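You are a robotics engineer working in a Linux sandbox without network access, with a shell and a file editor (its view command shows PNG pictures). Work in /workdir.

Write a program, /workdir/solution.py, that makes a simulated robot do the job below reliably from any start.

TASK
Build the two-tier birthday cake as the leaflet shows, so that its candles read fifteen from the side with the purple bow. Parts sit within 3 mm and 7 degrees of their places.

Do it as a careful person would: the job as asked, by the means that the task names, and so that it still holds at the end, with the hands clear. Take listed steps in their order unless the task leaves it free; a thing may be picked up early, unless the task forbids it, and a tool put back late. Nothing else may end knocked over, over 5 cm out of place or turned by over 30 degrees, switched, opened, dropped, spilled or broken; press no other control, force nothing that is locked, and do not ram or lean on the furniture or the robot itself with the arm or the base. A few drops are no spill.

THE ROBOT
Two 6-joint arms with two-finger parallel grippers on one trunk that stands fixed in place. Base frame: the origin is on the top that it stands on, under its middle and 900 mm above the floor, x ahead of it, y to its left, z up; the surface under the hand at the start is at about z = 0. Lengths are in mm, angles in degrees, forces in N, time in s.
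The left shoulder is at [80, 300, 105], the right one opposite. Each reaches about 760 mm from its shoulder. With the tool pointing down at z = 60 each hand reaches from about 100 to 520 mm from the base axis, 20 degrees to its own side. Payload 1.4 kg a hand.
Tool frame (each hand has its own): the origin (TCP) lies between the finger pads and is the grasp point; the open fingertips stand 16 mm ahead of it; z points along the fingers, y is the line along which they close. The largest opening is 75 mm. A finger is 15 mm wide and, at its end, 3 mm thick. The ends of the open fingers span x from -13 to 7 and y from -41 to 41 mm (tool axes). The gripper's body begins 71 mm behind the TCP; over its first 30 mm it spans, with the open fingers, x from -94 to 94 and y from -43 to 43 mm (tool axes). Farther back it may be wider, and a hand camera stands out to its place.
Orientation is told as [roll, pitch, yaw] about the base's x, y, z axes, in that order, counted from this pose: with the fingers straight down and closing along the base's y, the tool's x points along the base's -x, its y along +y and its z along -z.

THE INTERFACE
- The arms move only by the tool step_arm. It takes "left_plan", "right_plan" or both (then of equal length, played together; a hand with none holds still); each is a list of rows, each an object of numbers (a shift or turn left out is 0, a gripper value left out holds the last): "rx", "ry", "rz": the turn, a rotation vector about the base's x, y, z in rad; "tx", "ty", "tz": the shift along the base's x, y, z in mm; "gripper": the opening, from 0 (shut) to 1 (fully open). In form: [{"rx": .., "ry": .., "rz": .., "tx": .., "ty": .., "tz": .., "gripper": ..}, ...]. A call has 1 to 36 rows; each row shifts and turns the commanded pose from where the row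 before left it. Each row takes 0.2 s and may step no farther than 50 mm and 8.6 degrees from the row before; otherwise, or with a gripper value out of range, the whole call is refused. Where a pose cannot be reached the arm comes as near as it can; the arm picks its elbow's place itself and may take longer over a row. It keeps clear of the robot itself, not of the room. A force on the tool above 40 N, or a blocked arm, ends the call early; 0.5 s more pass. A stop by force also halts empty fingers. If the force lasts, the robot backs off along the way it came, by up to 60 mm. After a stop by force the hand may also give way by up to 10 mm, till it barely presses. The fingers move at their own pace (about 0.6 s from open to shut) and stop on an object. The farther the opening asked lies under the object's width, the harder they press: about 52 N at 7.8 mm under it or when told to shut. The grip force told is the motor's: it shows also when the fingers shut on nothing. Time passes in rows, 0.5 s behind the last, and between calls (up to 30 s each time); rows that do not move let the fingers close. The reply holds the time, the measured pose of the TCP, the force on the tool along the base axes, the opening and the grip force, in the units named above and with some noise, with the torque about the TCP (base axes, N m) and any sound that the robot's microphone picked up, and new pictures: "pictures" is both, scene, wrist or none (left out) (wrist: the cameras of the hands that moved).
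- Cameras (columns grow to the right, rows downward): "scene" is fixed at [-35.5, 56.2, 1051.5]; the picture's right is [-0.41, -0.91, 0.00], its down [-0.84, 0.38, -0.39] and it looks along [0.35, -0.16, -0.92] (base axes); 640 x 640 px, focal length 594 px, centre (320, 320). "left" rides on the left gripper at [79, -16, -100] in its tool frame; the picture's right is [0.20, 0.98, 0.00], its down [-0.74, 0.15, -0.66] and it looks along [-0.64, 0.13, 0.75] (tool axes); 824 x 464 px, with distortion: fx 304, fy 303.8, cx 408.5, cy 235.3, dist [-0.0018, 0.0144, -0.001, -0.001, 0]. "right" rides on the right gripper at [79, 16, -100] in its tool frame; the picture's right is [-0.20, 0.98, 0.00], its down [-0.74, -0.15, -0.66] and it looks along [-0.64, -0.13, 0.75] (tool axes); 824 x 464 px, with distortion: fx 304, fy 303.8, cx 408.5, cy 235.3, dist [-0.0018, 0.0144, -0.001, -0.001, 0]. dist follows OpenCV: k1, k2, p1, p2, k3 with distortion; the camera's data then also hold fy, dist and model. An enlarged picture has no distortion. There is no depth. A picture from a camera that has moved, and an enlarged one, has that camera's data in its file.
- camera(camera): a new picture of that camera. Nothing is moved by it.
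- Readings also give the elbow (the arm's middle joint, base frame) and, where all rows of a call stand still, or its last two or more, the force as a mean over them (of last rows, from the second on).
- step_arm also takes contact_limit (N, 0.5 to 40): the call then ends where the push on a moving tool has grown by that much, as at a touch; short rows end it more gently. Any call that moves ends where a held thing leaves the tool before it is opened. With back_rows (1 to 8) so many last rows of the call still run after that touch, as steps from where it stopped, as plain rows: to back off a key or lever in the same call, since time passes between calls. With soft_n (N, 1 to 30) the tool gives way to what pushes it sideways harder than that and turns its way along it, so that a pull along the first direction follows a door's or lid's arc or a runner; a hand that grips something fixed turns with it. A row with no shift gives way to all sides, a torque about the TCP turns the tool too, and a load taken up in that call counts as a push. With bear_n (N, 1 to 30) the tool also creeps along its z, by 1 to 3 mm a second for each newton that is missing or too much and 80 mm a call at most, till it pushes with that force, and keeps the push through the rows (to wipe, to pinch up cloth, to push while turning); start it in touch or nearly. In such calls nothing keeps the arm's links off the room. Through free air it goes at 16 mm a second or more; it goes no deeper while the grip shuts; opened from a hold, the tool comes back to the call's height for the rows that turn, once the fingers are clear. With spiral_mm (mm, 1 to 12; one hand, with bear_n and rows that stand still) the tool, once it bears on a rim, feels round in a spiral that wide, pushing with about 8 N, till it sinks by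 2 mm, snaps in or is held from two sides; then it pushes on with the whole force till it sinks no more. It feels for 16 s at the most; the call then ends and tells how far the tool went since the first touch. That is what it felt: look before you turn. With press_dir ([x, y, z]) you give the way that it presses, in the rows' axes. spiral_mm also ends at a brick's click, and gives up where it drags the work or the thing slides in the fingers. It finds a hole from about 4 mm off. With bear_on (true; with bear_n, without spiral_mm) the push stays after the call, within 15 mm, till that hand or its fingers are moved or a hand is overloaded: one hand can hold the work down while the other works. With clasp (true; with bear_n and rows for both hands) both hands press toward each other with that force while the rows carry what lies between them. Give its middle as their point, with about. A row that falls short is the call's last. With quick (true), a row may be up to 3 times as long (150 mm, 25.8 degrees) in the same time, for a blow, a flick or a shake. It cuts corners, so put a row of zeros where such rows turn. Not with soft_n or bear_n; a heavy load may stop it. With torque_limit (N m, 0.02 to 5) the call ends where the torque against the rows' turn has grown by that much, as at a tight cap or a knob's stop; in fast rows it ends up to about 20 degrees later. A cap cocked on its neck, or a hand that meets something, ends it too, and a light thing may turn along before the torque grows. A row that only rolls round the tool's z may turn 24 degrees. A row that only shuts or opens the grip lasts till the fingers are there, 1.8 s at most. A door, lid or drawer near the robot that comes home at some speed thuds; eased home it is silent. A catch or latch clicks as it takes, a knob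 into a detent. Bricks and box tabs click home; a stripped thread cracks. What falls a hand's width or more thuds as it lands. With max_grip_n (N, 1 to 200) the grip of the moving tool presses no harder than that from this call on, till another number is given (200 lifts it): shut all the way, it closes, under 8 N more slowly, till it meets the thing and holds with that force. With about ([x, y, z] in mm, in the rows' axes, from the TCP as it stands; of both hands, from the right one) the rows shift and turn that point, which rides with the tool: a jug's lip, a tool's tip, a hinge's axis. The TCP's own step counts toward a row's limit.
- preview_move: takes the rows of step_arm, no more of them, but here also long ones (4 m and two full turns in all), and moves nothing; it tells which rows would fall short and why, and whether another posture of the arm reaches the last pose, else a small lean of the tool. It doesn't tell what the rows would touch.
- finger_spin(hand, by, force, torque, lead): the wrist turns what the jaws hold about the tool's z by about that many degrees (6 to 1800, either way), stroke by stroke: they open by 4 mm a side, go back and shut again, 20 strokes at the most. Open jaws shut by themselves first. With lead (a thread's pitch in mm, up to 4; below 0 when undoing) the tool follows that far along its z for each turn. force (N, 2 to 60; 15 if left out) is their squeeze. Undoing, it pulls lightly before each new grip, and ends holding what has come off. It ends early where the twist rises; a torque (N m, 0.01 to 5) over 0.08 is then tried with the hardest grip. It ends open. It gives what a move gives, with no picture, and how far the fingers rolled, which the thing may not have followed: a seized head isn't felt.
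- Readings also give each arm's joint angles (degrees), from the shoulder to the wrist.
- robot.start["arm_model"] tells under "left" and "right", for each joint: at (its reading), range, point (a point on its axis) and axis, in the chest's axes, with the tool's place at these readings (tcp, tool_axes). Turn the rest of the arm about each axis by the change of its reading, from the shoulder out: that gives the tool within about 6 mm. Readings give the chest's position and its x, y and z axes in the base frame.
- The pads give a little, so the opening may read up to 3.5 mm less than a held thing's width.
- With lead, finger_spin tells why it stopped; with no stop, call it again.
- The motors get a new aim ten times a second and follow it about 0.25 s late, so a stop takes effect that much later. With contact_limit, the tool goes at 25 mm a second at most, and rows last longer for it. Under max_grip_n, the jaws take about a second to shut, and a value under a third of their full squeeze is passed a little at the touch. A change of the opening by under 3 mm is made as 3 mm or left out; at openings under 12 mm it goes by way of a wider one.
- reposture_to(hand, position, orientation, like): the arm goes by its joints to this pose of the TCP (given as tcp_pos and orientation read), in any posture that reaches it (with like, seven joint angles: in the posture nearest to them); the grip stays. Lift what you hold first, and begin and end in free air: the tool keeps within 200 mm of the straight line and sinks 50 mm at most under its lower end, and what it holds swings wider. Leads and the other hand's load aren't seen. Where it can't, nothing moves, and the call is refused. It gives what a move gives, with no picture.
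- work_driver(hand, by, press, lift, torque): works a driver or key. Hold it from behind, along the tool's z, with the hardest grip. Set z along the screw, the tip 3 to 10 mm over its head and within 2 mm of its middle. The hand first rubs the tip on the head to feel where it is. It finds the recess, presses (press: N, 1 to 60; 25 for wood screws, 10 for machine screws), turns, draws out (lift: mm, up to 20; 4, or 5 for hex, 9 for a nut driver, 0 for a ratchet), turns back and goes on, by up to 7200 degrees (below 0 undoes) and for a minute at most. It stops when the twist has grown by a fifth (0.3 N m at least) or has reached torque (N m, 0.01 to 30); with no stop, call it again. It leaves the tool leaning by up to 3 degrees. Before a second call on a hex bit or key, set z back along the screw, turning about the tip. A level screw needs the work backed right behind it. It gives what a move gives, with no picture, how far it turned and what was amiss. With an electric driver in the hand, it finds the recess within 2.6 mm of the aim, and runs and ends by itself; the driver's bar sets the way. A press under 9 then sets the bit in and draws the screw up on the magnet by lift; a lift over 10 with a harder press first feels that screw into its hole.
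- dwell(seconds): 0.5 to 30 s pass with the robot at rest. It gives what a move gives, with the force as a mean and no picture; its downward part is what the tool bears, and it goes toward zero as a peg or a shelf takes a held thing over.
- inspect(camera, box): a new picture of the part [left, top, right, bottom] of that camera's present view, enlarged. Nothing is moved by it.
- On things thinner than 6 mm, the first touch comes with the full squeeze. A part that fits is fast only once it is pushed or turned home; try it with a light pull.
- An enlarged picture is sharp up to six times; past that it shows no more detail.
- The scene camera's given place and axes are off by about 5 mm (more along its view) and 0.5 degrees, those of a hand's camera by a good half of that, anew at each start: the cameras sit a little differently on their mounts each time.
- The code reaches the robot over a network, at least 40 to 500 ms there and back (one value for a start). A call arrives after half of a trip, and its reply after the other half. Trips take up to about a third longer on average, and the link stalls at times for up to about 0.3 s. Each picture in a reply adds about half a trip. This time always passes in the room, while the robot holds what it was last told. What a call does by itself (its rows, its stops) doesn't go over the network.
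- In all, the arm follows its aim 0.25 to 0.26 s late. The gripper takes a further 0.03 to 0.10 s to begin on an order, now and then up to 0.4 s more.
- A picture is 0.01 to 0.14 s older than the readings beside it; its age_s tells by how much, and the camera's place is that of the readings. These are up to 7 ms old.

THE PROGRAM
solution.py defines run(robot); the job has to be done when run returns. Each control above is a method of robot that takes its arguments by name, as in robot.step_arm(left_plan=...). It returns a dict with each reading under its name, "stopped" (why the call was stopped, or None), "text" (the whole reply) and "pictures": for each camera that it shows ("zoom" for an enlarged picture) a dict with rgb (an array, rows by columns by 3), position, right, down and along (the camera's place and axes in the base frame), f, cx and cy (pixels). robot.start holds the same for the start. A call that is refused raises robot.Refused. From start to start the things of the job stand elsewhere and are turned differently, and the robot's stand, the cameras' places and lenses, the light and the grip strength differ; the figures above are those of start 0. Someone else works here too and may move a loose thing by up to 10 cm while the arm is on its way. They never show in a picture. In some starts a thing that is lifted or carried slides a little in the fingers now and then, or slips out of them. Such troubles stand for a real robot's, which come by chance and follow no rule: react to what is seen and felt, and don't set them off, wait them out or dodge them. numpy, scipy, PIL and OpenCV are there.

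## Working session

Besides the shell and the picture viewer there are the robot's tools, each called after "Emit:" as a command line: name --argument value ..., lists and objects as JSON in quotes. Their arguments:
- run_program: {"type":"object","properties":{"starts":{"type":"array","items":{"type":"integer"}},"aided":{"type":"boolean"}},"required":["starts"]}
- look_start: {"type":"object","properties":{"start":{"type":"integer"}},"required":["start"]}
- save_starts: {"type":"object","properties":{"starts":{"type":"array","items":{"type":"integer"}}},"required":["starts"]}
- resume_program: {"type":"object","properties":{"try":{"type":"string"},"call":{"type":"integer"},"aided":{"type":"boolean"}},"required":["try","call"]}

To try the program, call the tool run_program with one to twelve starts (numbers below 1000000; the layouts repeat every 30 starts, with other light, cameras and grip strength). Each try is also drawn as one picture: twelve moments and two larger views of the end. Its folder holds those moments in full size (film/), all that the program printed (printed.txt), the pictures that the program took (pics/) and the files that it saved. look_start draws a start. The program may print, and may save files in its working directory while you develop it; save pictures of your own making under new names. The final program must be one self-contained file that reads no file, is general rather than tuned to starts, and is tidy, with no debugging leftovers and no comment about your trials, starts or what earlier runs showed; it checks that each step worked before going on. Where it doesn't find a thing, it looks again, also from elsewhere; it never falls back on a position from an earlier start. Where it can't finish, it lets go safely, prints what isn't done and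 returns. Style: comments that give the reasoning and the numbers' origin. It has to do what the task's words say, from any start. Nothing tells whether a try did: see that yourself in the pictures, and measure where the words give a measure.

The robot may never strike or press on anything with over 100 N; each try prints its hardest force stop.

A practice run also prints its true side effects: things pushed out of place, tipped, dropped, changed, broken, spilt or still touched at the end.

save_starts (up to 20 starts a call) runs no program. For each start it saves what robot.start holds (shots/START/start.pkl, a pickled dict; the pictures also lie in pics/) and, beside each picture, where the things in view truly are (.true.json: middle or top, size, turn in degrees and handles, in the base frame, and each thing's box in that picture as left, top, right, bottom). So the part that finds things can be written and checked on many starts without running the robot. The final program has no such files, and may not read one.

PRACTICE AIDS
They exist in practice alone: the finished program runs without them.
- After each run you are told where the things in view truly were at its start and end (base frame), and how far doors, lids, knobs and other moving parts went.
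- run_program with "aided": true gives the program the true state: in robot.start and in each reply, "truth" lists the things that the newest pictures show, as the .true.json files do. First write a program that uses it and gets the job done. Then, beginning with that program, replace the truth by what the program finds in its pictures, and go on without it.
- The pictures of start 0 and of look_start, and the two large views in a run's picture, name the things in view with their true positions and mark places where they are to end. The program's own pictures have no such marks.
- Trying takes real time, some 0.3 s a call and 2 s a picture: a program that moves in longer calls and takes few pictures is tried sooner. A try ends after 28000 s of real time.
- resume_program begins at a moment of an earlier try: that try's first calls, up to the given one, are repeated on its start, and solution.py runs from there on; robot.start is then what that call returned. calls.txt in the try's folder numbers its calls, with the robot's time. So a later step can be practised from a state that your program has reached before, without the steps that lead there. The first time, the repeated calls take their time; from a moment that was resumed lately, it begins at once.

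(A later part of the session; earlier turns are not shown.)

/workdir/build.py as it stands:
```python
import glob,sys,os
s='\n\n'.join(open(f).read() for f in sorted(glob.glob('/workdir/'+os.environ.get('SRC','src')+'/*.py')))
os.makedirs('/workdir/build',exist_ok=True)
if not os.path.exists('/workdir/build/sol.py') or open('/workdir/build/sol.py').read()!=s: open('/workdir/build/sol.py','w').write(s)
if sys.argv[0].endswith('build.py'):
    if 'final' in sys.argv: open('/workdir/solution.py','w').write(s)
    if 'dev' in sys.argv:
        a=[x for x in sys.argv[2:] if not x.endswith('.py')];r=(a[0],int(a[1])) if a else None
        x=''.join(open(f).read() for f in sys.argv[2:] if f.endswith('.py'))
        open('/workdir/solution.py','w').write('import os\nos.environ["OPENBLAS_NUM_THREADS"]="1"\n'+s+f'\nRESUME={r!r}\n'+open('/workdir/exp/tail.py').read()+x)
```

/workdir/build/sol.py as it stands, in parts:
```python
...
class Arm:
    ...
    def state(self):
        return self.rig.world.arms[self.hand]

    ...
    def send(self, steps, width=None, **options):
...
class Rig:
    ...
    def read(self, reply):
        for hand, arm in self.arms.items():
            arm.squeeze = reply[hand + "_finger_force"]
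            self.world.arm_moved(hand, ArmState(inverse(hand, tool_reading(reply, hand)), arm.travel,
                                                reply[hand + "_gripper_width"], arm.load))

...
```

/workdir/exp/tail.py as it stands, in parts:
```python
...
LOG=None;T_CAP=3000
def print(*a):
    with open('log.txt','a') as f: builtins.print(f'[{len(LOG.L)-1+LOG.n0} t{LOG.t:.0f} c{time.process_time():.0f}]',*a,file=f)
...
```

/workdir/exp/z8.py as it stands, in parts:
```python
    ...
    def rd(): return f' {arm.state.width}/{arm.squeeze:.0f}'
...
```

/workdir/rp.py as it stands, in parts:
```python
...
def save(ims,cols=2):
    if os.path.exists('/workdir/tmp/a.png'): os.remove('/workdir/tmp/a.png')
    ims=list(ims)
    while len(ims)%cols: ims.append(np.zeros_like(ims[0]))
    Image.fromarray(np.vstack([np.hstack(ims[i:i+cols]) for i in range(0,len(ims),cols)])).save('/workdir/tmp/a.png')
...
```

View /workdir/tmp/a.png

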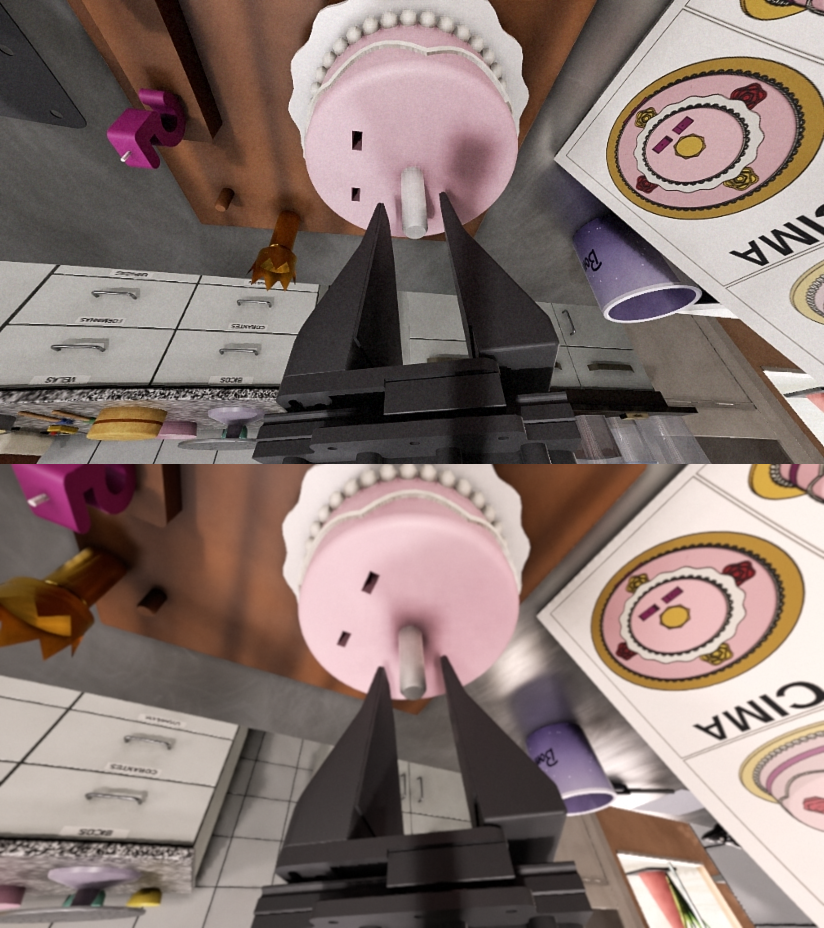

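Emit:
resume_program --try "040_start228" --call 36 --aided true

```text
start 228: the program ran to its end; ended at 104 s after 5 calls; force stops 0; side effects: cake top tier is still touched; picture: runs/041_start228/film.png
truly, at the start (base frame, mm): large pink cake middle [298.0, -30.0, 40.0], turned -178.0 degrees; white cake pillar middle [409.0, 302.0, 33.0], turned 84.0 degrees; white cake pillar middle [465.0, 459.0, 12.0], turned -175.0 degrees; white cake pillar middle [546.0, 153.0, 57.0], turned -2.0 degrees; white cake pillar middle [325.0, 211.0, 57.0], turned -138.0 degrees; red rose pick middle [424.0, 267.0, 25.0], turned -26.0 degrees; yellow rose pick middle [313.0, 265.0, 21.0], turned -63.0 degrees; yellow rose pick middle [433.0, 181.0, 21.0], turned 33.0 degrees; small pink cake middle [320.0, -327.0, 73.0], turned -86.0 degrees; purple one candle middle [171.0, -272.0, 44.0], turned -86.0 degrees; purple five candle middle [176.0, -347.0, 44.0], turned -86.0 degrees; gold crown topper middle [231.0, -460.0, 45.0], turned 40.0 degrees; dark trimmings board middle [418.0, 255.0, 22.0], turned -90.0 degrees; water bottle cap middle [382.0, 412.0, 7.0], turned -90.0 degrees; dark tier board middle [276.0, -350.0, 15.0], turned -86.0 degrees; leaflet middle [554.0, -144.0, 133.0], turned -92.0 degrees
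truly, at the end (base frame, mm): large pink cake middle [298.0, -30.0, 40.0], turned -178.0 degrees; white cake pillar middle [409.0, 302.0, 33.0], turned 84.0 degrees; white cake pillar middle [465.0, 459.0, 12.0], turned -175.0 degrees; white cake pillar middle [546.0, 153.0, 57.0], turned -2.0 degrees; white cake pillar middle [325.0, 211.0, 57.0], turned -138.0 degrees; red rose pick middle [424.0, 267.0, 25.0], turned -26.0 degrees; red rose pick middle [617.0, 202.0, 11.0], turned -67.0 degrees; yellow rose pick middle [313.0, 265.0, 21.0], turned -63.0 degrees; yellow rose pick middle [433.0, 181.0, 21.0], turned 33.0 degrees; small pink cake middle [319.0, -327.0, 73.0], turned -86.0 degrees; purple five candle middle [176.0, -347.0, 44.0], turned -86.0 degrees; gold crown topper middle [231.0, -460.0, 45.0], turned 40.0 degrees; dark tier board middle [276.0, -350.0, 15.0], turned -86.0 degrees; leaflet middle [554.0, -144.0, 133.0], turned -92.0 degrees; purple mug middle [592.0, -440.0, 46.0], turned -22.0 degrees; water bottle cap middle [382.0, 412.0, 7.0], turned -90.0 degrees
 9.4/3@3.0 9.6/4@1.1 9.8/5@1.1
```

Emit:
resume_program --try "040_start220" --call 37 --aided true

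```text
start 220: the program ran to its end; ended at 92 s after 5 calls; force stops 0; side effects: cake top tier is still touched; picture: runs/042_start220/film.png
truly, at the start (base frame, mm): large pink cake middle [283.0, -143.0, 40.0], turned -91.0 degrees; white cake pillar middle [322.0, 282.0, 57.0], turned -163.0 degrees; white cake pillar middle [426.0, 272.0, 21.0], turned 6.0 degrees; white cake pillar middle [284.0, 265.0, 20.0], turned -46.0 degrees; white cake pillar middle [388.0, 78.0, 57.0], turned -44.0 degrees; red rose pick middle [571.0, 302.0, 11.0], turned 61.0 degrees; red rose pick middle [317.0, 210.0, 34.0], turned 175.0 degrees; yellow rose pick middle [439.0, 315.0, 15.0], turned -160.0 degrees; yellow rose pick middle [661.0, 126.0, 22.0], turned -72.0 degrees; small pink cake middle [335.0, -439.0, 73.0], turned -90.0 degrees; purple five candle middle [190.0, -448.0, 44.0], turned -90.0 degrees; gold crown topper middle [163.0, -526.0, 45.0], turned -157.0 degrees; water bottle cap middle [381.0, 315.0, 7.0], turned -87.0 degrees; leaflet middle [548.0, -220.0, 133.0], turned -90.0 degrees; dark trimmings board middle [418.0, 155.0, 22.0], turned -90.0 degrees; dark tier board middle [290.0, -458.0, 15.0], turned -90.0 degrees
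truly, at the end (base frame, mm): large pink cake middle [283.0, -143.0, 40.0], turned -91.0 degrees; white cake pillar middle [322.0, 282.0, 57.0], turned -163.0 degrees; white cake pillar middle [426.0, 272.0, 21.0], turned 6.0 degrees; white cake pillar middle [284.0, 265.0, 20.0], turned -46.0 degrees; white cake pillar middle [388.0, 78.0, 57.0], turned -44.0 degrees; red rose pick middle [571.0, 302.0, 11.0], turned 61.0 degrees; red rose pick middle [317.0, 210.0, 34.0], turned 175.0 degrees; yellow rose pick middle [439.0, 315.0, 15.0], turned -160.0 degrees; yellow rose pick middle [661.0, 126.0, 22.0], turned -72.0 degrees; small pink cake middle [334.0, -439.0, 73.0], turned -90.0 degrees; purple one candle middle [190.0, -373.0, 44.0], turned -90.0 degrees; purple five candle middle [190.0, -448.0, 44.0], turned -90.0 degrees; gold crown topper middle [163.0, -526.0, 45.0], turned -157.0 degrees; dark tier board middle [290.0, -458.0, 15.0], turned -90.0 degrees; leaflet middle [548.0, -220.0, 133.0], turned -90.0 degrees; purple mug middle [641.0, -575.0, 46.0], turned -36.0 degrees
 9.9/3@2.3 9.9/4@0.8 10.1/4@0.9
```

```bash
cd /workdir; ls -d runs/04[1-9]*; python3 - <<'EOF'
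import glob,numpy as np
from PIL import Image
rows=[]
for d in sorted(glob.glob('/workdir/runs/04[12]_*')):
    rows.append(np.hstack([np.array(Image.open(f'{d}/{n}.png').convert('RGB').resize((480,480))) for n in 'ab']))
Image.fromarray(np.vstack(rows)).save('/workdir/tmp/a.png')
EOF
```

```text
runs/041_start228
runs/042_start220
```

View /workdir/tmp/a.png

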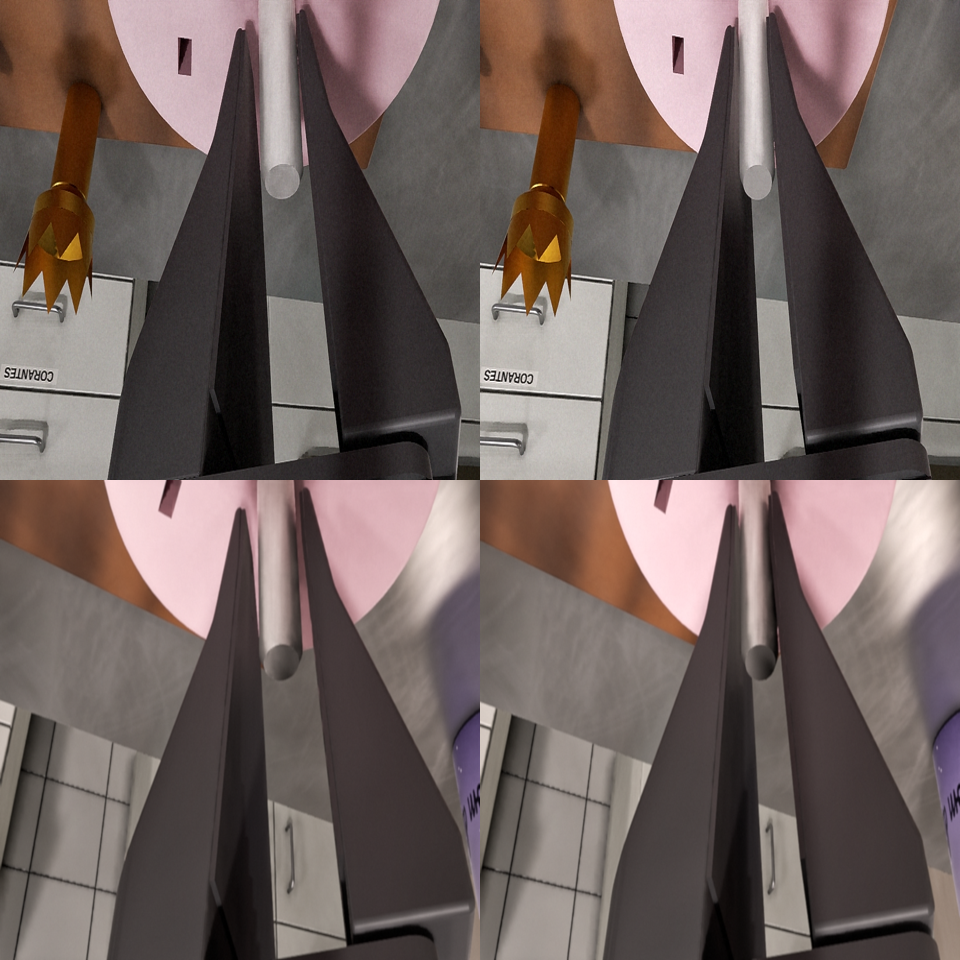

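```bash
cd /workdir; cat > exp/z9.py <<'EOF'
def run(robot):
    T=[robot.start['time']];f=open('log.txt','w')
    def go(w=None,n=1,row=None,**k):
        rows=[dict(row or {'tx':0})]+[{'tx':0}]*(n-1)
        if w is not None: rows[0]['gripper']=w/75
        r=robot.step_arm(right_plan=rows,**k);d=r['time']-T[0];T[0]=r['time'];go.r=r;go.w=r['right_gripper_width']
        return f" {r['right_gripper_width']}/{r['right_finger_force']:.0f}{f'@{d:.1f}' if w is not None or k else ''}{'!' if r['stopped'] else ''}"
    for k in range(8):
        go(20,25 if k else 1,max_grip_n=200)
        a,L=[(11.6,6),(11.9,6),(11.6,3),(11.9,9.5)][k%4]
        t=f'a{a} L{L}'+go(a)+go()+' |'+go(0,max_grip_n=L)+go()+go()+go()
        print(t,file=f,flush=True);print(t)
        if '!' in t or go.w<8.8: break
EOF
cp exp/z9.py solution.py
```

```text
(no output)
```

Emit:
resume_program --try "040_start228" --call 36 --aided true

```text
start 228: the program ran to its end; ended at 201 s after 56 calls; force stops 0; side effects: cake top tier is still touched; picture: runs/043_start228/film.png
truly, at the start (base frame, mm): large pink cake middle [298.0, -30.0, 40.0], turned -178.0 degrees; white cake pillar middle [409.0, 302.0, 33.0], turned 84.0 degrees; white cake pillar middle [465.0, 459.0, 12.0], turned -175.0 degrees; white cake pillar middle [546.0, 153.0, 57.0], turned -2.0 degrees; white cake pillar middle [325.0, 211.0, 57.0], turned -138.0 degrees; red rose pick middle [424.0, 267.0, 25.0], turned -26.0 degrees; yellow rose pick middle [313.0, 265.0, 21.0], turned -63.0 degrees; yellow rose pick middle [433.0, 181.0, 21.0], turned 33.0 degrees; small pink cake middle [320.0, -327.0, 73.0], turned -86.0 degrees; purple one candle middle [171.0, -272.0, 44.0], turned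 -86.0 degrees; purple five candle middle [176.0, -347.0, 44.0], turned -86.0 degrees; gold crown topper middle [231.0, -460.0, 45.0], turned 40.0 degrees; dark trimmings board middle [418.0, 255.0, 22.0], turned -90.0 degrees; water bottle cap middle [382.0, 412.0, 7.0], turned -90.0 degrees; dark tier board middle [276.0, -350.0, 15.0], turned -86.0 degrees; leaflet middle [554.0, -144.0, 133.0], turned -92.0 degrees
truly, at the end (base frame, mm): large pink cake middle [298.0, -30.0, 40.0], turned -178.0 degrees; white cake pillar middle [409.0, 302.0, 33.0], turned 84.0 degrees; white cake pillar middle [465.0, 459.0, 12.0], turned -175.0 degrees; white cake pillar middle [325.0, 211.0, 57.0], turned -138.0 degrees; red rose pick middle [424.0, 267.0, 25.0], turned -26.0 degrees; red rose pick middle [617.0, 202.0, 11.0], turned -67.0 degrees; yellow rose pick middle [313.0, 265.0, 21.0], turned -63.0 degrees; small pink cake middle [318.0, -328.0, 73.0], turned -85.0 degrees; purple five candle middle [176.0, -347.0, 44.0], turned -86.0 degrees; gold crown topper middle [231.0, -460.0, 45.0], turned 40.0 degrees; dark tier board middle [276.0, -350.0, 15.0], turned -86.0 degrees; leaflet middle [554.0, -144.0, 133.0], turned -92.0 degrees; purple mug middle [592.0, -440.0, 46.0], turned -22.0 degrees; water bottle cap middle [382.0, 412.0, 7.0], turned -90.0 degrees; dark trimmings board middle [418.0, 255.0, 22.0], turned -90.0 degrees
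a11.6 L6 12.0/0@1.1 12.0/0 | 10.6/3@1.8 10.6/4 10.8/5 10.8/4
a11.9 L6 11.8/0@1.3 11.8/0 | 11.5/3@1.4 11.5/3 11.5/3 11.5/3
a11.6 L3 11.8/3@1.3 11.8/2 | 11.8/2@1.1 11.8/2 11.8/2 11.8/2
a11.9 L9.5 12.0/1@1.3 12.0/0 | 10.8/6@1.7 10.1/7 9.8/5 9.6/8
a11.6 L6 11.8/1@1.4 11.5/0 | 10.3/17@1.1 9.8/3 9.8/4 9.8/4
a11.9 L6 12.0/0@1.1 12.0/0 | 10.3/3@1.9 10.3/3 10.3/4 10.6/4
a11.6 L3 11.8/1@1.3 11.8/2 | 11.5/2@1.3 11.3/3 11.3/2 11.5/3
a11.9 L9.5 12.5/0@1.3 12.5/0 | 10.6/5@1.8 9.8/7 9.6/6 9.6/6
```

Emit:
resume_program --try "040_start220" --call 37 --aided true

```text
start 220: the program ran to its end; ended at 184 s after 56 calls; force stops 0; side effects: cake top tier is still touched; picture: runs/044_start220/film.png
truly, at the start (base frame, mm): large pink cake middle [283.0, -143.0, 40.0], turned -91.0 degrees; white cake pillar middle [322.0, 282.0, 57.0], turned -163.0 degrees; white cake pillar middle [426.0, 272.0, 21.0], turned 6.0 degrees; white cake pillar middle [284.0, 265.0, 20.0], turned -46.0 degrees; white cake pillar middle [388.0, 78.0, 57.0], turned -44.0 degrees; red rose pick middle [571.0, 302.0, 11.0], turned 61.0 degrees; red rose pick middle [317.0, 210.0, 34.0], turned 175.0 degrees; yellow rose pick middle [439.0, 315.0, 15.0], turned -160.0 degrees; yellow rose pick middle [661.0, 126.0, 22.0], turned -72.0 degrees; small pink cake middle [335.0, -439.0, 73.0], turned -90.0 degrees; purple five candle middle [190.0, -448.0, 44.0], turned -90.0 degrees; gold crown topper middle [163.0, -526.0, 45.0], turned -157.0 degrees; water bottle cap middle [381.0, 315.0, 7.0], turned -87.0 degrees; leaflet middle [548.0, -220.0, 133.0], turned -90.0 degrees; dark trimmings board middle [418.0, 155.0, 22.0], turned -90.0 degrees; dark tier board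 middle [290.0, -458.0, 15.0], turned -90.0 degrees
truly, at the end (base frame, mm): large pink cake middle [283.0, -143.0, 40.0], turned -91.0 degrees; white cake pillar middle [322.0, 282.0, 57.0], turned -163.0 degrees; white cake pillar middle [426.0, 272.0, 21.0], turned 6.0 degrees; white cake pillar middle [284.0, 265.0, 20.0], turned -46.0 degrees; white cake pillar middle [388.0, 78.0, 57.0], turned -44.0 degrees; red rose pick middle [571.0, 302.0, 11.0], turned 61.0 degrees; red rose pick middle [317.0, 210.0, 34.0], turned 175.0 degrees; yellow rose pick middle [439.0, 315.0, 15.0], turned -160.0 degrees; yellow rose pick middle [661.0, 126.0, 22.0], turned -72.0 degrees; small pink cake middle [335.0, -438.0, 73.0], turned -91.0 degrees; purple one candle middle [190.0, -373.0, 44.0], turned -90.0 degrees; purple five candle middle [190.0, -448.0, 44.0], turned -90.0 degrees; gold crown topper middle [163.0, -526.0, 45.0], turned -157.0 degrees; dark tier board middle [290.0, -458.0, 15.0], turned -90.0 degrees; leaflet middle [548.0, -220.0, 133.0], turned -90.0 degrees; purple mug middle [641.0, -575.0, 46.0], turned -36.0 degrees
a11.6 L6 11.9/1@5.6 11.9/0 | 11.3/2@1.6 11.0/2 9.6/20 9.3/5
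a11.9 L6 12.2/0@0.9 12.2/0 | 10.1/3@1.6 10.1/2 10.1/2 10.1/2
a11.6 L3 12.2/0@1.1 12.2/0 | 9.9/3@1.6 9.9/3 9.9/2 9.9/2
a11.9 L9.5 11.9/0@1.4 11.9/0 | 9.9/6@1.5 9.3/9 9.0/8 9.0/7
a11.6 L6 11.9/0@1.1 11.9/0 | 9.9/2@1.6 9.9/3 9.9/2 9.9/2
a11.9 L6 11.9/0@1.0 11.9/0 | 9.9/3@1.5 9.9/3 9.9/2 9.9/2
a11.6 L3 11.9/0@0.8 11.9/0 | 10.4/3@1.5 10.4/2 10.4/2 10.4/2
a11.9 L9.5 12.2/0@1.0 12.2/0 | 10.4/10@1.1 9.9/7 8.4/30 7.5/24
```

```bash
cd /workdir; python3 - <<'EOF'
s=open('exp/z8.py').read()
i=s.index("    combos=")
s=s[:i]+'''    combos=[(12.3,3),(12.3,4.5),(12.6,3),(12.0,4.5)]
    for k in range(14):
        a,L=combos[(k+s)%4]
        arm.send(np.zeros((20 if k else 1,6)),18,max_grip_n=200);arm.send(np.zeros((2,6)),a)
        t0=LOG.t;arm.send(np.zeros((1,6)));base=LOG.t-t0
        t=f'a{a} L{L}{rd()} |';t0=LOG.t
        try:
            arm.send(np.zeros((1,6)),0,max_grip_n=L);t+=rd()+f'@{LOG.t-t0-base:.1f}';ws=[arm.state.width]
            for i in range(2): arm.send(np.zeros((1,6)));t+=rd();ws.append(arm.state.width)
            if ws[0]<10.95 and ws[-1]>9.9 and k%2==0:
                t0=LOG.t;arm.send(np.zeros((1,6)),max_grip_n=9);t+=' R'+rd()
                for i in range(2): arm.send(np.zeros((1,6)));t+=rd()
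        except Setback: t+=rd()+'!'
        print('SHUT',t)
        if arm.state.width<8.6 or '!' in t: break
    print('end')
'''
open('exp/z10.py','w').write(s)
EOF
python3 build.py dev exp/z10.py
```

```text
(no output)
```

Emit:
run_program --starts '[228,229,230,223,220,118]' --aided true

```text
start 228: the program ran to its end; ended at 275 s after 135 calls; force stops 0; side effects: cake top tier is still touched; picture: runs/045_start228/film.png
truly, at the start (base frame, mm): large pink cake middle [298.0, -30.0, 40.0], turned -178.0 degrees; white cake pillar middle [409.0, 302.0, 33.0], turned 84.0 degrees; white cake pillar middle [465.0, 459.0, 12.0], turned -175.0 degrees; white cake pillar middle [546.0, 153.0, 57.0], turned -2.0 degrees; white cake pillar middle [325.0, 211.0, 57.0], turned -138.0 degrees; red rose pick middle [424.0, 267.0, 25.0], turned -26.0 degrees; yellow rose pick middle [313.0, 265.0, 21.0], turned -63.0 degrees; yellow rose pick middle [433.0, 181.0, 21.0], turned 33.0 degrees; small pink cake middle [320.0, -327.0, 73.0], turned -86.0 degrees; purple one candle middle [171.0, -272.0, 44.0], turned -86.0 degrees; purple five candle middle [176.0, -347.0, 44.0], turned -86.0 degrees; gold crown topper middle [231.0, -460.0, 45.0], turned 40.0 degrees; dark trimmings board middle [418.0, 255.0, 22.0], turned -90.0 degrees; water bottle cap middle [382.0, 412.0, 7.0], turned -90.0 degrees; dark tier board middle [276.0, -350.0, 15.0], turned -86.0 degrees; leaflet middle [554.0, -144.0, 133.0], turned -92.0 degrees
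truly, at the end (base frame, mm): large pink cake middle [298.0, -30.0, 40.0], turned -178.0 degrees; white cake pillar middle [409.0, 302.0, 33.0], turned 84.0 degrees; white cake pillar middle [465.0, 459.0, 12.0], turned -175.0 degrees; white cake pillar middle [546.0, 153.0, 57.0], turned -2.0 degrees; white cake pillar middle [325.0, 211.0, 57.0], turned -138.0 degrees; red rose pick middle [424.0, 267.0, 25.0], turned -26.0 degrees; red rose pick middle [617.0, 202.0, 11.0], turned -67.0 degrees; yellow rose pick middle [313.0, 265.0, 21.0], turned -63.0 degrees; small pink cake middle [319.0, -328.0, 73.0], turned -85.0 degrees; purple five candle middle [176.0, -347.0, 44.0], turned -86.0 degrees; gold crown topper middle [231.0, -460.0, 45.0], turned 40.0 degrees; dark tier board middle [276.0, -350.0, 15.0], turned -86.0 degrees; leaflet middle [554.0, -144.0, 133.0], turned -92.0 degrees; purple mug middle [592.0, -440.0, 46.0], turned -22.0 degrees; water bottle cap middle [382.0, 412.0, 7.0], turned -90.0 degrees; dark trimmings board middle [418.0, 255.0, 22.0], turned -90.0 degrees
[135 t275 c11] end | setbacks 0

start 229: the program ran to its end; ended at 99 s after 48 calls; force stops 0; side effects: cake top tier broken; cake top tier is still touched; picture: runs/045_start229/film.png
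truly, at the start (base frame, mm): large pink cake middle [305.0, -159.0, 40.0], turned -85.0 degrees; white cake pillar middle [305.0, 147.0, 57.0], turned 144.0 degrees; white cake pillar middle [552.0, 245.0, 57.0], turned 23.0 degrees; white cake pillar middle [420.0, 142.0, 57.0], turned 139.0 degrees; white cake pillar middle [305.0, 211.0, 57.0], turned 171.0 degrees; red rose pick middle [601.0, 65.0, 22.0], turned -129.0 degrees; red rose pick middle [394.0, 93.0, 34.0], turned 85.0 degrees; yellow rose pick middle [304.0, 104.0, 21.0], turned -10.0 degrees; small pink cake middle [337.0, -479.0, 73.0], turned -89.0 degrees; purple one candle middle [191.0, -416.0, 44.0], turned -89.0 degrees; purple five candle middle [192.0, -491.0, 44.0], turned -89.0 degrees; gold crown topper middle [117.0, -471.0, 14.0], turned 84.0 degrees; water bottle cap middle [382.0, 312.0, 7.0], turned -90.0 degrees; leaflet middle [548.0, -220.0, 133.0], turned -90.0 degrees; dark trimmings board middle [418.0, 155.0, 22.0], turned -90.0 degrees; dark tier board middle [292.0, -499.0, 15.0], turned -89.0 degrees
truly, at the end (base frame, mm): large pink cake middle [305.0, -159.0, 40.0], turned -85.0 degrees; white cake pillar middle [305.0, 147.0, 57.0], turned 144.0 degrees; white cake pillar middle [552.0, 245.0, 57.0], turned 23.0 degrees; white cake pillar middle [420.0, 142.0, 57.0], turned 139.0 degrees; white cake pillar middle [305.0, 211.0, 57.0], turned 171.0 degrees; red rose pick middle [601.0, 65.0, 22.0], turned -129.0 degrees; red rose pick middle [394.0, 93.0, 34.0], turned 85.0 degrees; yellow rose pick middle [304.0, 104.0, 21.0], turned -10.0 degrees; small pink cake middle [337.0, -479.0, 73.0], turned -89.0 degrees; purple one candle middle [191.0, -416.0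, 44.0], turned -89.0 degrees; purple five candle middle [192.0, -491.0, 44.0], turned -89.0 degrees; gold crown topper middle [117.0, -471.0, 14.0], turned 84.0 degrees; dark tier board middle [292.0, -499.0, 15.0], turned -89.0 degrees; leaflet middle [548.0, -220.0, 133.0], turned -90.0 degrees; purple mug middle [683.0, -567.0, 46.0], turned 7.0 degrees
[48 t99 c9] end | setbacks 0

start 230: the program ran to its end; ended at 102 s after 45 calls; force stops 0; side effects: cake top tier broken; cake top tier is still touched; picture: runs/045_start230/film.png
truly, at the start (base frame, mm): large pink cake middle [272.0, -149.0, 40.0], turned 95.0 degrees; white cake pillar middle [387.0, -37.0, 12.0], turned 36.0 degrees; white cake pillar middle [530.0, 209.0, 57.0], turned -13.0 degrees; white cake pillar middle [296.0, 197.0, 57.0], turned -142.0 degrees; white cake pillar middle [412.0, 179.0, 57.0], turned -130.0 degrees; red rose pick middle [502.0, 3.0, 22.0], turned -87.0 degrees; yellow rose pick middle [229.0, 66.0, 11.0], turned -175.0 degrees; yellow rose pick middle [434.0, 45.0, 25.0], turned 63.0 degrees; small pink cake middle [332.0, -411.0, 73.0], turned -88.0 degrees; purple one candle middle [184.0, -353.0, 44.0], turned -88.0 degrees; purple five candle middle [187.0, -428.0, 44.0], turned -88.0 degrees; gold crown topper middle [118.0, -560.0, 14.0], turned 2.0 degrees; water bottle cap middle [382.0, 312.0, 7.0], turned -90.0 degrees; leaflet middle [558.0, -237.0, 133.0], turned -90.0 degrees; dark trimmings board middle [418.0, 155.0, 22.0], turned -90.0 degrees; dark tier board middle [288.0, -433.0, 15.0], turned -88.0 degrees
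truly, at the end (base frame, mm): large pink cake middle [272.0, -149.0, 40.0], turned 95.0 degrees; white cake pillar middle [530.0, 209.0, 57.0], turned -13.0 degrees; white cake pillar middle [412.0, 179.0, 57.0], turned -130.0 degrees; yellow rose pick middle [434.0, 45.0, 25.0], turned 63.0 degrees; small pink cake middle [332.0, -411.0, 73.0], turned -87.0 degrees; purple one candle middle [184.0, -353.0, 44.0], turned -88.0 degrees; purple five candle middle [187.0, -428.0, 44.0], turned -88.0 degrees; gold crown topper middle [118.0, -560.0, 14.0], turned 2.0 degrees; dark tier board middle [288.0, -433.0, 15.0], turned -88.0 degrees; leaflet middle [558.0, -237.0, 133.0], turned -90.0 degrees; purple mug middle [607.0, -622.0, 46.0], turned -12.0 degrees; zested lime middle [730.0, -360.0, 27.0], turned -159.0 degrees; small black dish middle [755.0, -375.0, 15.0], turned -90.0 degrees
[45 t102 c10] end | setbacks 0

start 223: the program ran to its end; ended at 263 s after 139 calls; force stops 0; side effects: cake top tier is still touched; picture: runs/045_start223/film.png
truly, at the start (base frame, mm): large pink cake middle [303.0, -39.0, 40.0], turned -95.0 degrees; white cake pillar middle [419.0, 352.0, 57.0], turned 78.0 degrees; white cake pillar middle [438.0, 70.0, 12.0], turned 0.0 degrees; white cake pillar middle [535.0, 303.0, 57.0], turned 27.0 degrees; white cake pillar middle [514.0, 150.0, 57.0], turned -30.0 degrees; red rose pick middle [436.0, 261.0, 21.0], turned -176.0 degrees; red rose pick middle [301.0, 316.0, 21.0], turned -59.0 degrees; yellow rose pick middle [310.0, 191.0, 32.0], turned 60.0 degrees; yellow rose pick middle [389.0, 36.0, 17.0], turned 157.0 degrees; small pink cake middle [335.0, -349.0, 73.0], turned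 -88.0 degrees; purple one candle middle [187.0, -291.0, 44.0], turned -88.0 degrees; gold crown topper middle [165.0, -434.0, 45.0], turned 106.0 degrees; dark trimmings board middle [418.0, 255.0, 22.0], turned -90.0 degrees; water bottle cap middle [382.0, 412.0, 7.0], turned -90.0 degrees; dark tier board middle [290.0, -371.0, 15.0], turned -88.0 degrees; leaflet middle [548.0, -120.0, 133.0], turned -90.0 degrees
truly, at the end (base frame, mm): large pink cake middle [303.0, -39.0, 40.0], turned -95.0 degrees; white cake pillar middle [419.0, 352.0, 57.0], turned 78.0 degrees; white cake pillar middle [438.0, 70.0, 12.0], turned 0.0 degrees; white cake pillar middle [535.0, 303.0, 57.0], turned 27.0 degrees; white cake pillar middle [514.0, 150.0, 57.0], turned -30.0 degrees; red rose pick middle [436.0, 261.0, 21.0], turned -176.0 degrees; red rose pick middle [301.0, 316.0, 21.0], turned -59.0 degrees; yellow rose pick middle [310.0, 191.0, 32.0], turned 60.0 degrees; yellow rose pick middle [389.0, 36.0, 17.0], turned 157.0 degrees; small pink cake middle [334.0, -350.0, 73.0], turned -87.0 degrees; purple one candle middle [187.0, -291.0, 44.0], turned -88.0 degrees; purple five candle middle [190.0, -366.0, 44.0], turned -88.0 degrees; gold crown topper middle [165.0, -434.0, 45.0], turned 106.0 degrees; dark tier board middle [290.0, -371.0, 15.0], turned -88.0 degrees; purple mug middle [601.0, -463.0, 46.0], turned 8.0 degrees; leaflet middle [548.0, -120.0, 133.0], turned -90.0 degrees
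[139 t263 c10] end | setbacks 0

start 220: the program ran to its end; ended at 172 s after 87 calls; force stops 0; side effects: cake top tier broken; cake top tier is still touched; picture: runs/045_start220/film.png
truly, at the start (base frame, mm): large pink cake middle [283.0, -143.0, 40.0], turned -91.0 degrees; white cake pillar middle [322.0, 282.0, 57.0], turned -163.0 degrees; white cake pillar middle [426.0, 272.0, 21.0], turned 6.0 degrees; white cake pillar middle [284.0, 265.0, 20.0], turned -46.0 degrees; white cake pillar middle [388.0, 78.0, 57.0], turned -44.0 degrees; red rose pick middle [571.0, 302.0, 11.0], turned 61.0 degrees; red rose pick middle [317.0, 210.0, 34.0], turned 175.0 degrees; yellow rose pick middle [439.0, 315.0, 15.0], turned -160.0 degrees; yellow rose pick middle [661.0, 126.0, 22.0], turned -72.0 degrees; small pink cake middle [335.0, -439.0, 73.0], turned -90.0 degrees; purple five candle middle [190.0, -448.0, 44.0], turned -90.0 degrees; gold crown topper middle [163.0, -526.0, 45.0], turned -157.0 degrees; water bottle cap middle [381.0, 315.0, 7.0], turned -87.0 degrees; leaflet middle [548.0, -220.0, 133.0], turned -90.0 degrees; dark trimmings board middle [418.0, 155.0, 22.0], turned -90.0 degrees; dark tier board middle [290.0, -458.0, 15.0], turned -90.0 degrees
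truly, at the end (base frame, mm): large pink cake middle [283.0, -143.0, 40.0], turned -91.0 degrees; white cake pillar middle [322.0, 282.0, 57.0], turned -163.0 degrees; white cake pillar middle [426.0, 272.0, 21.0], turned 6.0 degrees; white cake pillar middle [284.0, 265.0, 20.0], turned -46.0 degrees; white cake pillar middle [388.0, 78.0, 57.0], turned -44.0 degrees; red rose pick middle [571.0, 302.0, 11.0], turned 61.0 degrees; red rose pick middle [317.0, 210.0, 34.0], turned 175.0 degrees; yellow rose pick middle [439.0, 315.0, 15.0], turned -160.0 degrees; yellow rose pick middle [661.0, 126.0, 22.0], turned -72.0 degrees; small pink cake middle [335.0, -439.0, 73.0], turned -90.0 degrees; purple one candle middle [190.0, -374.0, 44.0], turned -90.0 degrees; purple five candle middle [190.0, -449.0, 44.0], turned -90.0 degrees; gold crown topper middle [163.0, -526.0, 45.0], turned -157.0 degrees; dark tier board middle [289.0, -458.0, 15.0], turned -90.0 degrees; leaflet middle [548.0, -220.0, 133.0], turned -90.0 degrees; purple mug middle [641.0, -575.0, 46.0], turned -36.0 degrees
[87 t172 c10] end | setbacks 0

start 118: the program ran to its end; ended at 191 s after 106 calls; force stops 0; side effects: cake top tier broken; cake top tier is still touched; picture: runs/045_start118/film.png
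truly, at the start (base frame, mm): large pink cake middle [276.0, -125.0, 40.0], turned -88.0 degrees; white cake pillar middle [313.0, 87.0, 57.0], turned 64.0 degrees; white cake pillar middle [512.0, 172.0, 57.0], turned 56.0 degrees; white cake pillar middle [299.0, 182.0, 57.0], turned 124.0 degrees; white cake pillar middle [612.0, 140.0, 12.0], turned 91.0 degrees; red rose pick middle [398.0, 214.0, 32.0], turned 96.0 degrees; red rose pick middle [409.0, 126.0, 32.0], turned 25.0 degrees; yellow rose pick middle [531.0, 338.0, 11.0], turned -179.0 degrees; yellow rose pick middle [639.0, 88.0, 15.0], turned 139.0 degrees; small pink cake middle [339.0, -407.0, 73.0], turned -90.0 degrees; purple one candle middle [194.0, -342.0, 44.0], turned -90.0 degrees; gold crown topper middle [209.0, -540.0, 45.0], turned 22.0 degrees; water bottle cap middle [382.0, 312.0, 7.0], turned -90.0 degrees; leaflet middle [555.0, -256.0, 133.0], turned -90.0 degrees; dark trimmings board middle [418.0, 155.0, 22.0], turned -90.0 degrees; dark tier board middle [294.0, -427.0, 15.0], turned -90.0 degrees
truly, at the end (base frame, mm): large pink cake middle [276.0, -125.0, 40.0], turned -88.0 degrees; white cake pillar middle [313.0, 87.0, 57.0], turned 64.0 degrees; white cake pillar middle [512.0, 172.0, 57.0], turned 56.0 degrees; white cake pillar middle [299.0, 182.0, 57.0], turned 124.0 degrees; white cake pillar middle [612.0, 140.0, 12.0], turned 91.0 degrees; red rose pick middle [398.0, 214.0, 32.0], turned 96.0 degrees; red rose pick middle [409.0, 126.0, 32.0], turned 25.0 degrees; yellow rose pick middle [531.0, 338.0, 11.0], turned -179.0 degrees; yellow rose pick middle [639.0, 88.0, 15.0], turned 139.0 degrees; small pink cake middle [340.0, -407.0, 73.0],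 turned -90.0 degrees; purple one candle middle [194.0, -342.0, 44.0], turned -90.0 degrees; purple five candle middle [194.0, -417.0, 44.0], turned -90.0 degrees; gold crown topper middle [209.0, -541.0, 45.0], turned 22.0 degrees; dark tier board middle [294.0, -427.0, 15.0], turned -90.0 degrees; leaflet middle [555.0, -256.0, 133.0], turned -90.0 degrees; purple mug middle [588.0, -621.0, 46.0], turned -26.0 degrees
[106 t191 c11] end | setbacks 0
```

```bash
cd /workdir; for d in runs/045_start*; do echo $d; grep SHUT $d/log.txt | cut -d' ' -f5-; done
```

```text
runs/045_start118
a12.6 L3 12.8/0 | 10.8/2@0.6 10.8/2 10.8/2 R 10.0/8 10.0/6 9.6/6
a12.0 L4.5 12.0/0 | 9.6/4@0.6 10.0/5 10.0/4
a12.3 L3 12.0/1 | 10.4/34@0.1 9.6/4 9.6/5
a12.3 L4.5 12.0/0 | 10.0/5@0.7 10.0/5 10.0/5
a12.6 L3 12.8/0 | 10.8/3@0.7 10.8/2 10.8/2 R 10.0/7 9.6/6 9.6/5
a12.0 L4.5 12.0/0 | 9.6/5@0.7 9.6/5 9.6/5
a12.3 L3 12.0/0 | 10.0/8@0.1 9.6/4 9.6/5
a12.3 L4.5 12.0/0 | 10.0/5@1.0 10.0/4 10.0/4
a12.6 L3 12.8/0 | 9.6/4@0.7 9.6/5 9.6/5
a12.0 L4.5 12.0/0 | 10.0/3@0.7 10.0/3 10.0/3
a12.3 L3 12.0/0 | 8.8/18@0.7 7.6/4 8.0/5
runs/045_start220
a12.3 L3 12.8/0 | 11.0/4@0.8 11.0/3 11.0/4
a12.3 L4.5 11.9/0 | 10.7/7@0.8 10.4/5 10.1/5
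a12.6 L3 12.2/0 | 11.3/4@0.6 11.0/3 11.0/4
a12.0 L4.5 12.2/0 | 10.4/7@0.7 10.4/4 10.1/4
a12.3 L3 12.2/0 | 11.0/3@0.7 11.0/4 11.0/3
a12.3 L4.5 12.2/0 | 10.4/3@0.8 10.7/4 10.7/3
a12.6 L3 12.5/0 | 11.0/4@0.8 10.7/3 10.7/3
a12.0 L4.5 11.9/0 | 10.4/4@0.8 10.4/4 10.4/4
a12.3 L3 12.2/0 | 9.0/24@0.6 8.1/18 7.8/6
runs/045_start223
a12.0 L4.5 12.3/0 | 10.5/3@0.7 10.5/3 10.5/3 R 9.9/8 9.8/7 9.6/6
a12.3 L3 12.6/0 | 10.7/3@0.7 10.7/3 10.7/3
a12.3 L4.5 12.6/0 | 10.7/3@0.7 10.5/2 10.5/3 R 9.8/8 9.8/6 9.6/7
a12.6 L3 12.6/0 | 10.5/2@0.7 10.5/3 10.5/2
a12.0 L4.5 11.7/0 | 9.9/3@0.7 10.0/4 10.0/4 R 9.4/9 9.4/8 9.4/8
a12.3 L3 12.3/0 | 10.3/3@0.6 10.3/2 10.3/2
a12.3 L4.5 12.4/0 | 10.2/2@0.7 10.3/2 10.3/3 R 9.8/8 9.4/6 9.4/6
a12.6 L3 12.4/0 | 10.3/2@0.7 10.3/2 10.3/3
a12.0 L4.5 12.4/0 | 10.0/4@0.7 10.0/5 10.0/4 R 9.4/9 9.4/8 9.4/8
a12.3 L3 12.4/0 | 10.5/3@0.7 10.3/3 10.3/3
a12.3 L4.5 12.4/0 | 10.5/2@0.8 10.3/3 10.3/3 R 9.8/8 9.6/7 9.4/6
a12.6 L3 12.4/0 | 10.3/6@0.6 10.0/4 10.0/4
a12.0 L4.5 12.2/0 | 10.3/2@0.7 10.3/3 10.3/2 R 9.8/7 9.4/6 9.4/7
a12.3 L3 12.4/0 | 10.7/4@0.7 10.7/3 10.7/3
runs/045_start228
a12.3 L3 12.0/0 | 9.8/38@0.8 9.6/5 9.8/5
a12.3 L4.5 12.7/0 | 10.8/7@0.1 10.3/4 10.3/4
a12.6 L3 12.5/0 | 10.6/3@0.7 10.6/2 10.6/3 R 10.1/8 9.6/6 9.6/6
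a12.0 L4.5 11.5/0 | 9.8/3@0.8 10.1/4 10.1/4
a12.3 L3 12.0/0 | 10.6/1@0.8 10.6/2 10.6/2 R 9.8/8 9.6/6 9.6/6
a12.3 L4.5 12.5/0 | 10.6/3@0.6 10.6/3 10.6/3
a12.6 L3 12.5/0 | 10.6/3@0.6 10.6/3 10.6/2 R 9.8/7 9.6/6 9.6/6
a12.0 L4.5 11.5/0 | 10.1/39@0.4 9.8/4 9.8/4
a12.3 L3 11.8/0 | 10.3/4@0.7 10.1/3 10.1/2 R 9.8/8 9.6/6 9.4/6
a12.3 L4.5 12.5/0 | 10.6/3@0.8 10.6/3 10.6/3
a12.6 L3 12.5/0 | 10.6/3@0.8 10.6/3 10.6/3 R 9.8/8 9.6/7 9.6/5
a12.0 L4.5 11.5/0 | 10.1/14@0.4 9.8/4 9.8/4
a12.3 L3 11.8/0 | 10.1/2@0.6 10.1/3 10.1/3 R 9.6/8 9.4/7 9.4/6
a12.3 L4.5 12.5/0 | 10.3/3@0.6 10.3/2 10.3/2
runs/045_start229
a12.3 L4.5 12.5/0 | 10.7/4@0.7 10.7/4 10.8/5 R 10.1/8 9.9/6 9.8/6
a12.6 L3 12.7/0 | 9.6/34@0.7 8.1/26 7.2/21
runs/045_start230
a12.6 L3 12.3/0 | 8.5/2@1.1 8.8/5 8.8/5
a12.0 L4.5 11.8/0 | 7.9/53@0.7 7.9/5 7.9/5
```

```bash
cd /workdir; ls -d runs/02[89]* runs/03[0-6]* | tr '\n' ' '; echo; for d in runs/029* runs/03[0-3]*; do echo == $d; grep -v "  see\|checkpoint" $d/log.txt | cut -c1-210 | tail -22; done 2>/dev/null | head -120
```

```text
runs/028_start190 runs/028_start209 runs/029_start190 runs/030_start190 runs/031_start125 runs/032_start125 runs/033_start125 runs/034_start125 runs/035_start190 runs/036_start211 runs/036_start213 runs/036_start214 runs/036_start215 
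== runs/029_start190
P 26 11.6 26.2/0(26.2)@1.0 | 12.0/4(11.2)@1.0
P 26 11.3 25.8/0(26.2)@0.9 | 11.8/6(11.2)@1.0
P 26 11.0 25.8/0(26.2)@1.0 | 11.8/6(11.2)@0.9
P 26 10.6 25.8/0(26.2)@1.0 | 11.4/23(10.3)@1.2
P 26 10.2 26.4/0(26.2)@1.0 | 11.4/24(10.3)@1.1
P 26 9.7 26.4/0(26.2)@1.2 | 11.4/25(8.7)@1.0
P 26 9.2 26.4/0(25.6)@1.0 | 11.6/24(9.3)@0.9
P 26 8.6 26.4/0(26.4)@1.0 | 11.2/34(8.7)@1.2
P 26 8 26.2/0(25.6)@0.9 | 11.2/40(7.4)@1.2
P 26 7 26.2/0(26.4)@1.0 | 11.0/49(6.8)@1.0
P 26 6 26.0/0(25.8)@1.1 | 11.0/59(5.9)@1.6
P 26 4 26.0/0(25.8)@1.0 | 11.2/42(3.4)@0.9
M 15.5 11.3 15.2/0(15.6)@1.0 | 11.0/59(11.6)@1.1! 11.0/59(11.6)@0.8
M 15.5 10.9 15.0/0(15.6)@1.0 | 11.6/22(10.4)@1.1 11.6/22(10.4)@0.8
M 15.5 10.2 15.6/0(15.6)@1.0 | 11.4/23(10.4)@1.4 11.4/23(10.4)@0.7
M 15.5 9.2 15.4/0(15.6)@1.3 | 11.4/26(8.9)@1.2 11.4/27(8.9)@0.8
M 15.5 8 15.4/0(15.0)@0.9 | 11.2/39(8.2)@1.2 11.2/39(8.2)@0.8
M 15.5 11.3 15.2/0(15.0)@0.9 | 12.0/4(11.0)@1.0 12.0/5(11.0)@0.8
M 15.5 10.9 16.0/0(15.0)@1.0 | 11.6/22(11.0)@1.3 11.6/22(11.0)@0.8
M 15.5 10.2 15.6/0(15.0)@1.0 | 11.4/24(10.1)@1.1 11.4/24(10.1)@0.8
M 15.5 9.2 15.4/0(15.0)@1.0 | 11.4/28(10.1)@1.0 11.4/27(10.1)@0.8
M 15.5 8 15.4/0(15.0)@0.9 | 11.2/39(8.2)@1.2 11.2/39(8.2)@0.8
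== runs/030_start190
L 18 9 17.7/0@0.9 | 11.6/21@1.2 11.6/21@0.8
L 30 0 18.4/0@0.9 | 11.4/26@1.2 11.4/26@0.8
L 30 9 18.4/0@0.8 | 11.4/25@0.9 11.4/25@0.8
P 15.2 11.4 15.4/0@0.8 | 11.0/58@1.2!stopped in row 1 (right h 11.0/59@0.8
P 15.2 11.2 15.0/0@1.0 | 12.0/5@1.2 12.0/5@0.8
P 15.2 11.1 14.8/0@1.3 | 11.8/6@0.8 11.8/6@0.7
P 15.2 11.0 14.8/0@1.3 | 11.8/6@0.8 11.8/6@0.7
P 15.2 10.9 14.8/0@1.3 | 11.6/23@0.8 11.4/23@0.7
P 15.5 11.4 15.4/0@1.0 | 11.2/58@0.8 11.0/59@0.4!stopped in row 1 (right h
P 15.5 11.2 15.0/0@1.0 | 12.0/4@0.8 12.0/5@0.8
P 15.5 11.1 16.0/0@1.2 | 11.8/6@0.8 11.8/6@0.8
P 15.5 11.0 15.8/0@1.2 | 11.8/6@1.0 11.8/6@0.8
P 15.5 10.9 15.8/0@1.3 | 11.4/23@1.1 11.4/23@0.8
P 15.8 11.4 15.4/0@0.8 | 11.0/58@0.8 11.0/58@0.4!stopped in row 1 (right h
P 15.8 11.2 16.0/0@0.9 | 12.0/5@1.0 12.0/5@0.8
P 15.8 11.1 16.0/0@1.3 | 11.8/6@0.9 11.8/6@0.8
P 15.8 11.0 15.8/0@0.8 | 11.8/6@0.9 11.8/5@0.8
P 15.8 10.9 15.8/0@0.8 | 11.6/23@0.8 11.4/23@0.7
Q 15.5 5 15.4/0@1.0 | 11.2/37@1.0 11.2/37@0.8
Q 15.5 3 15.2/0@0.9 | 11.0/51@0.8 11.0/51@0.8
Q 15.5 2 15.0/0@1.2 | 11.0/53@1.0 11.0/52@0.8
Q 15.5 0 15.0/0@1.0 | 11.0/59@0.9 11.0/59@0.8
== runs/031_start125
== runs/032_start125
== runs/033_start125
```

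```bash
cd /workdir; for d in runs/03[1-5]*; do echo == $d; ls $d | tr '\n' ' '; cat $d/printed.txt | cut -c1-250 | head -20; done 2>/dev/null | head -70; cat runs/035_start190/log.txt | cut -c1-260; cat exp/z2.py | head -30
```

```text
== runs/031_start125
calls.txt film film.png printed.txt solution.py == runs/032_start125
calls.txt film film.png printed.txt solution.py == runs/033_start125
calls.txt film film.png printed.txt solution.py == runs/034_start125
calls.txt film film.png printed.txt solution.py == runs/035_start190
calls.txt film film.png log.txt printed.txt solution.py end
15.0/0@1.0 | 10.2: 11.4/25@0.9 | 10.2: 11.4/25@0.8 | 10.9: 11.4/25@0.8 | 10.4: 11.4/25@0.8 | 9.8: 11.4/25@0.7 | 10.6: 11.4/24@0.8 | 11.2: 11.0/59@0.8 | 10.9: 11.0/59@0.8
15.0/0@1.3 | 7: 11.0/51@1.0 | 10.9: 11.0/52@0.7 | 10.4: 11.8/12@1.3 | 9.8: 11.6/23@0.8 | 9.0: 11.4/29@0.7 | 8.5: 11.2/34@0.9 | 10: 11.6/19@1.3 | 11.0: 11.0/59@1.2 | 11.4: 12.0/5@1.4
16.0/0@0.8 | 11.1: 11.8/6@0.9 | 10.8: 11.8/5@0.8 | 10.2: 11.6/16@1.3 | 9.5: 11.4/22@1.3 | 10.5: 11.8/13@1.2
15.8/0@1.3 | 11.1: 11.8/8@1.0 | 8.1: 11.2/34@1.0 | 9: 11.2/30@1.2 | 10.5: 11.6/14@0.8
15.6/0@1.3 | 8.8: 11.4/29@0.9 | 9.3: 11.4/24@1.3 | 10.5: 11.8/13@0.8 | 10.9: 11.8/13@0.8
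15.8/0@1.2 | 8.8: 11.4/27@1.4 | 10.5: 11.4/27@0.8 | 10.9: 11.4/27@0.8
15.4/0@0.9 | 8.8: 11.4/27@1.1 |  L6: 11.4/27@0.8 |  L1: 11.4/27@0.7 |  L6: 11.4/27@0.8 |  L12: 11.4/27@0.8 |  L6: 11.4/26@0.7
15.4/0@1.0 | 0 L6: 11.8/10@1.0 |  L1: 11.8/6@1.4 |  L6: 11.8/6@0.7 |  L30: 11.4/27@1.3 |  L6: 11.8/8@0.8 |  L12: 11.8/9@0.8 |  L15: 11.6/16@1.2 |  L9: 11.8/12@1.3
15.8/0@1.3 | 7: 11.2/49@1.1 |  L6: 11.8/9@1.3 |  L12: 11.8/9@0.8 |  L7: 11.8/9@0.8
15.8/0@1.2 | [8.8, 10.5]: 11.4/26@1.4 | : 11.4/26@0.8
15.4/0@0.8 | [10.2, 10.9]: 11.4/24@1.3 | : 11.4/24@0.8
15.4/0@0.8 | [7, 10.5]: 11.8/12@1.9 | : 11.8/13@0.7
15.8/0@1.0 | [7, None, 10.5]: 11.8/12@2.1 | : 11.8/12@0.7
15.8/0@1.3 | [5, 10.5]: 11.8/14@1.7 | : 11.8/14@0.8
15.8/0@1.2 | [11.1, 10.5]: 11.6/16@1.7 | : 11.6/17@0.8
15.6/0@1.2 | [10.2, 7, 10.5]: 11.8/12@2.1 | : 11.8/12@0.8
def run(robot):
    T=[robot.start['time']]
    def go(w=None,n=1,move=0,h='right',**k):
        rows=[{'tx':move*(-1)**i} for i in range(n)]
        if w is not None: rows[0]['gripper']=w/75
        r=robot.step_arm(**{h+'_plan':rows},**k);d=r['time']-T[0];T[0]=r['time']
        return f"{r[h+'_gripper_width']}/{r[h+'_finger_force']:.0f}@{d:.1f}{'!'+r['stopped'][:25] if r['stopped'] else ''}"
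    with open('log.txt','w') as f:
        def P(*a): print(*a,file=f,flush=True)
        for lim in (3,6,12):
            P('F',lim,go(75,h='left',max_grip_n=200),'|',go(0,1,.4,'left',max_grip_n=lim),*[go(None,1,.4*(-1)**(i+1),'left') for i in range(5)])
        for rep in range(2):
            for lim in (1,2,3,4,5,7,8.5,10,14,18,30):
                for ask in (0,9):
                    P('L',lim,ask,go(16+2*rep,max_grip_n=200),'|',go(ask,max_grip_n=lim),go())
        go(15.5,max_grip_n=200)
        for w0 in (15.2,15.5,15.8):
            for ask in (11.4,11.2,11.1,11.0,10.9):
                P('P',w0,ask,go(w0),'|',go(ask),go())
        for ask in (5,3,2,0): P('Q',15.5,ask,go(15.5),'|',go(ask),go())
    print('end')
```

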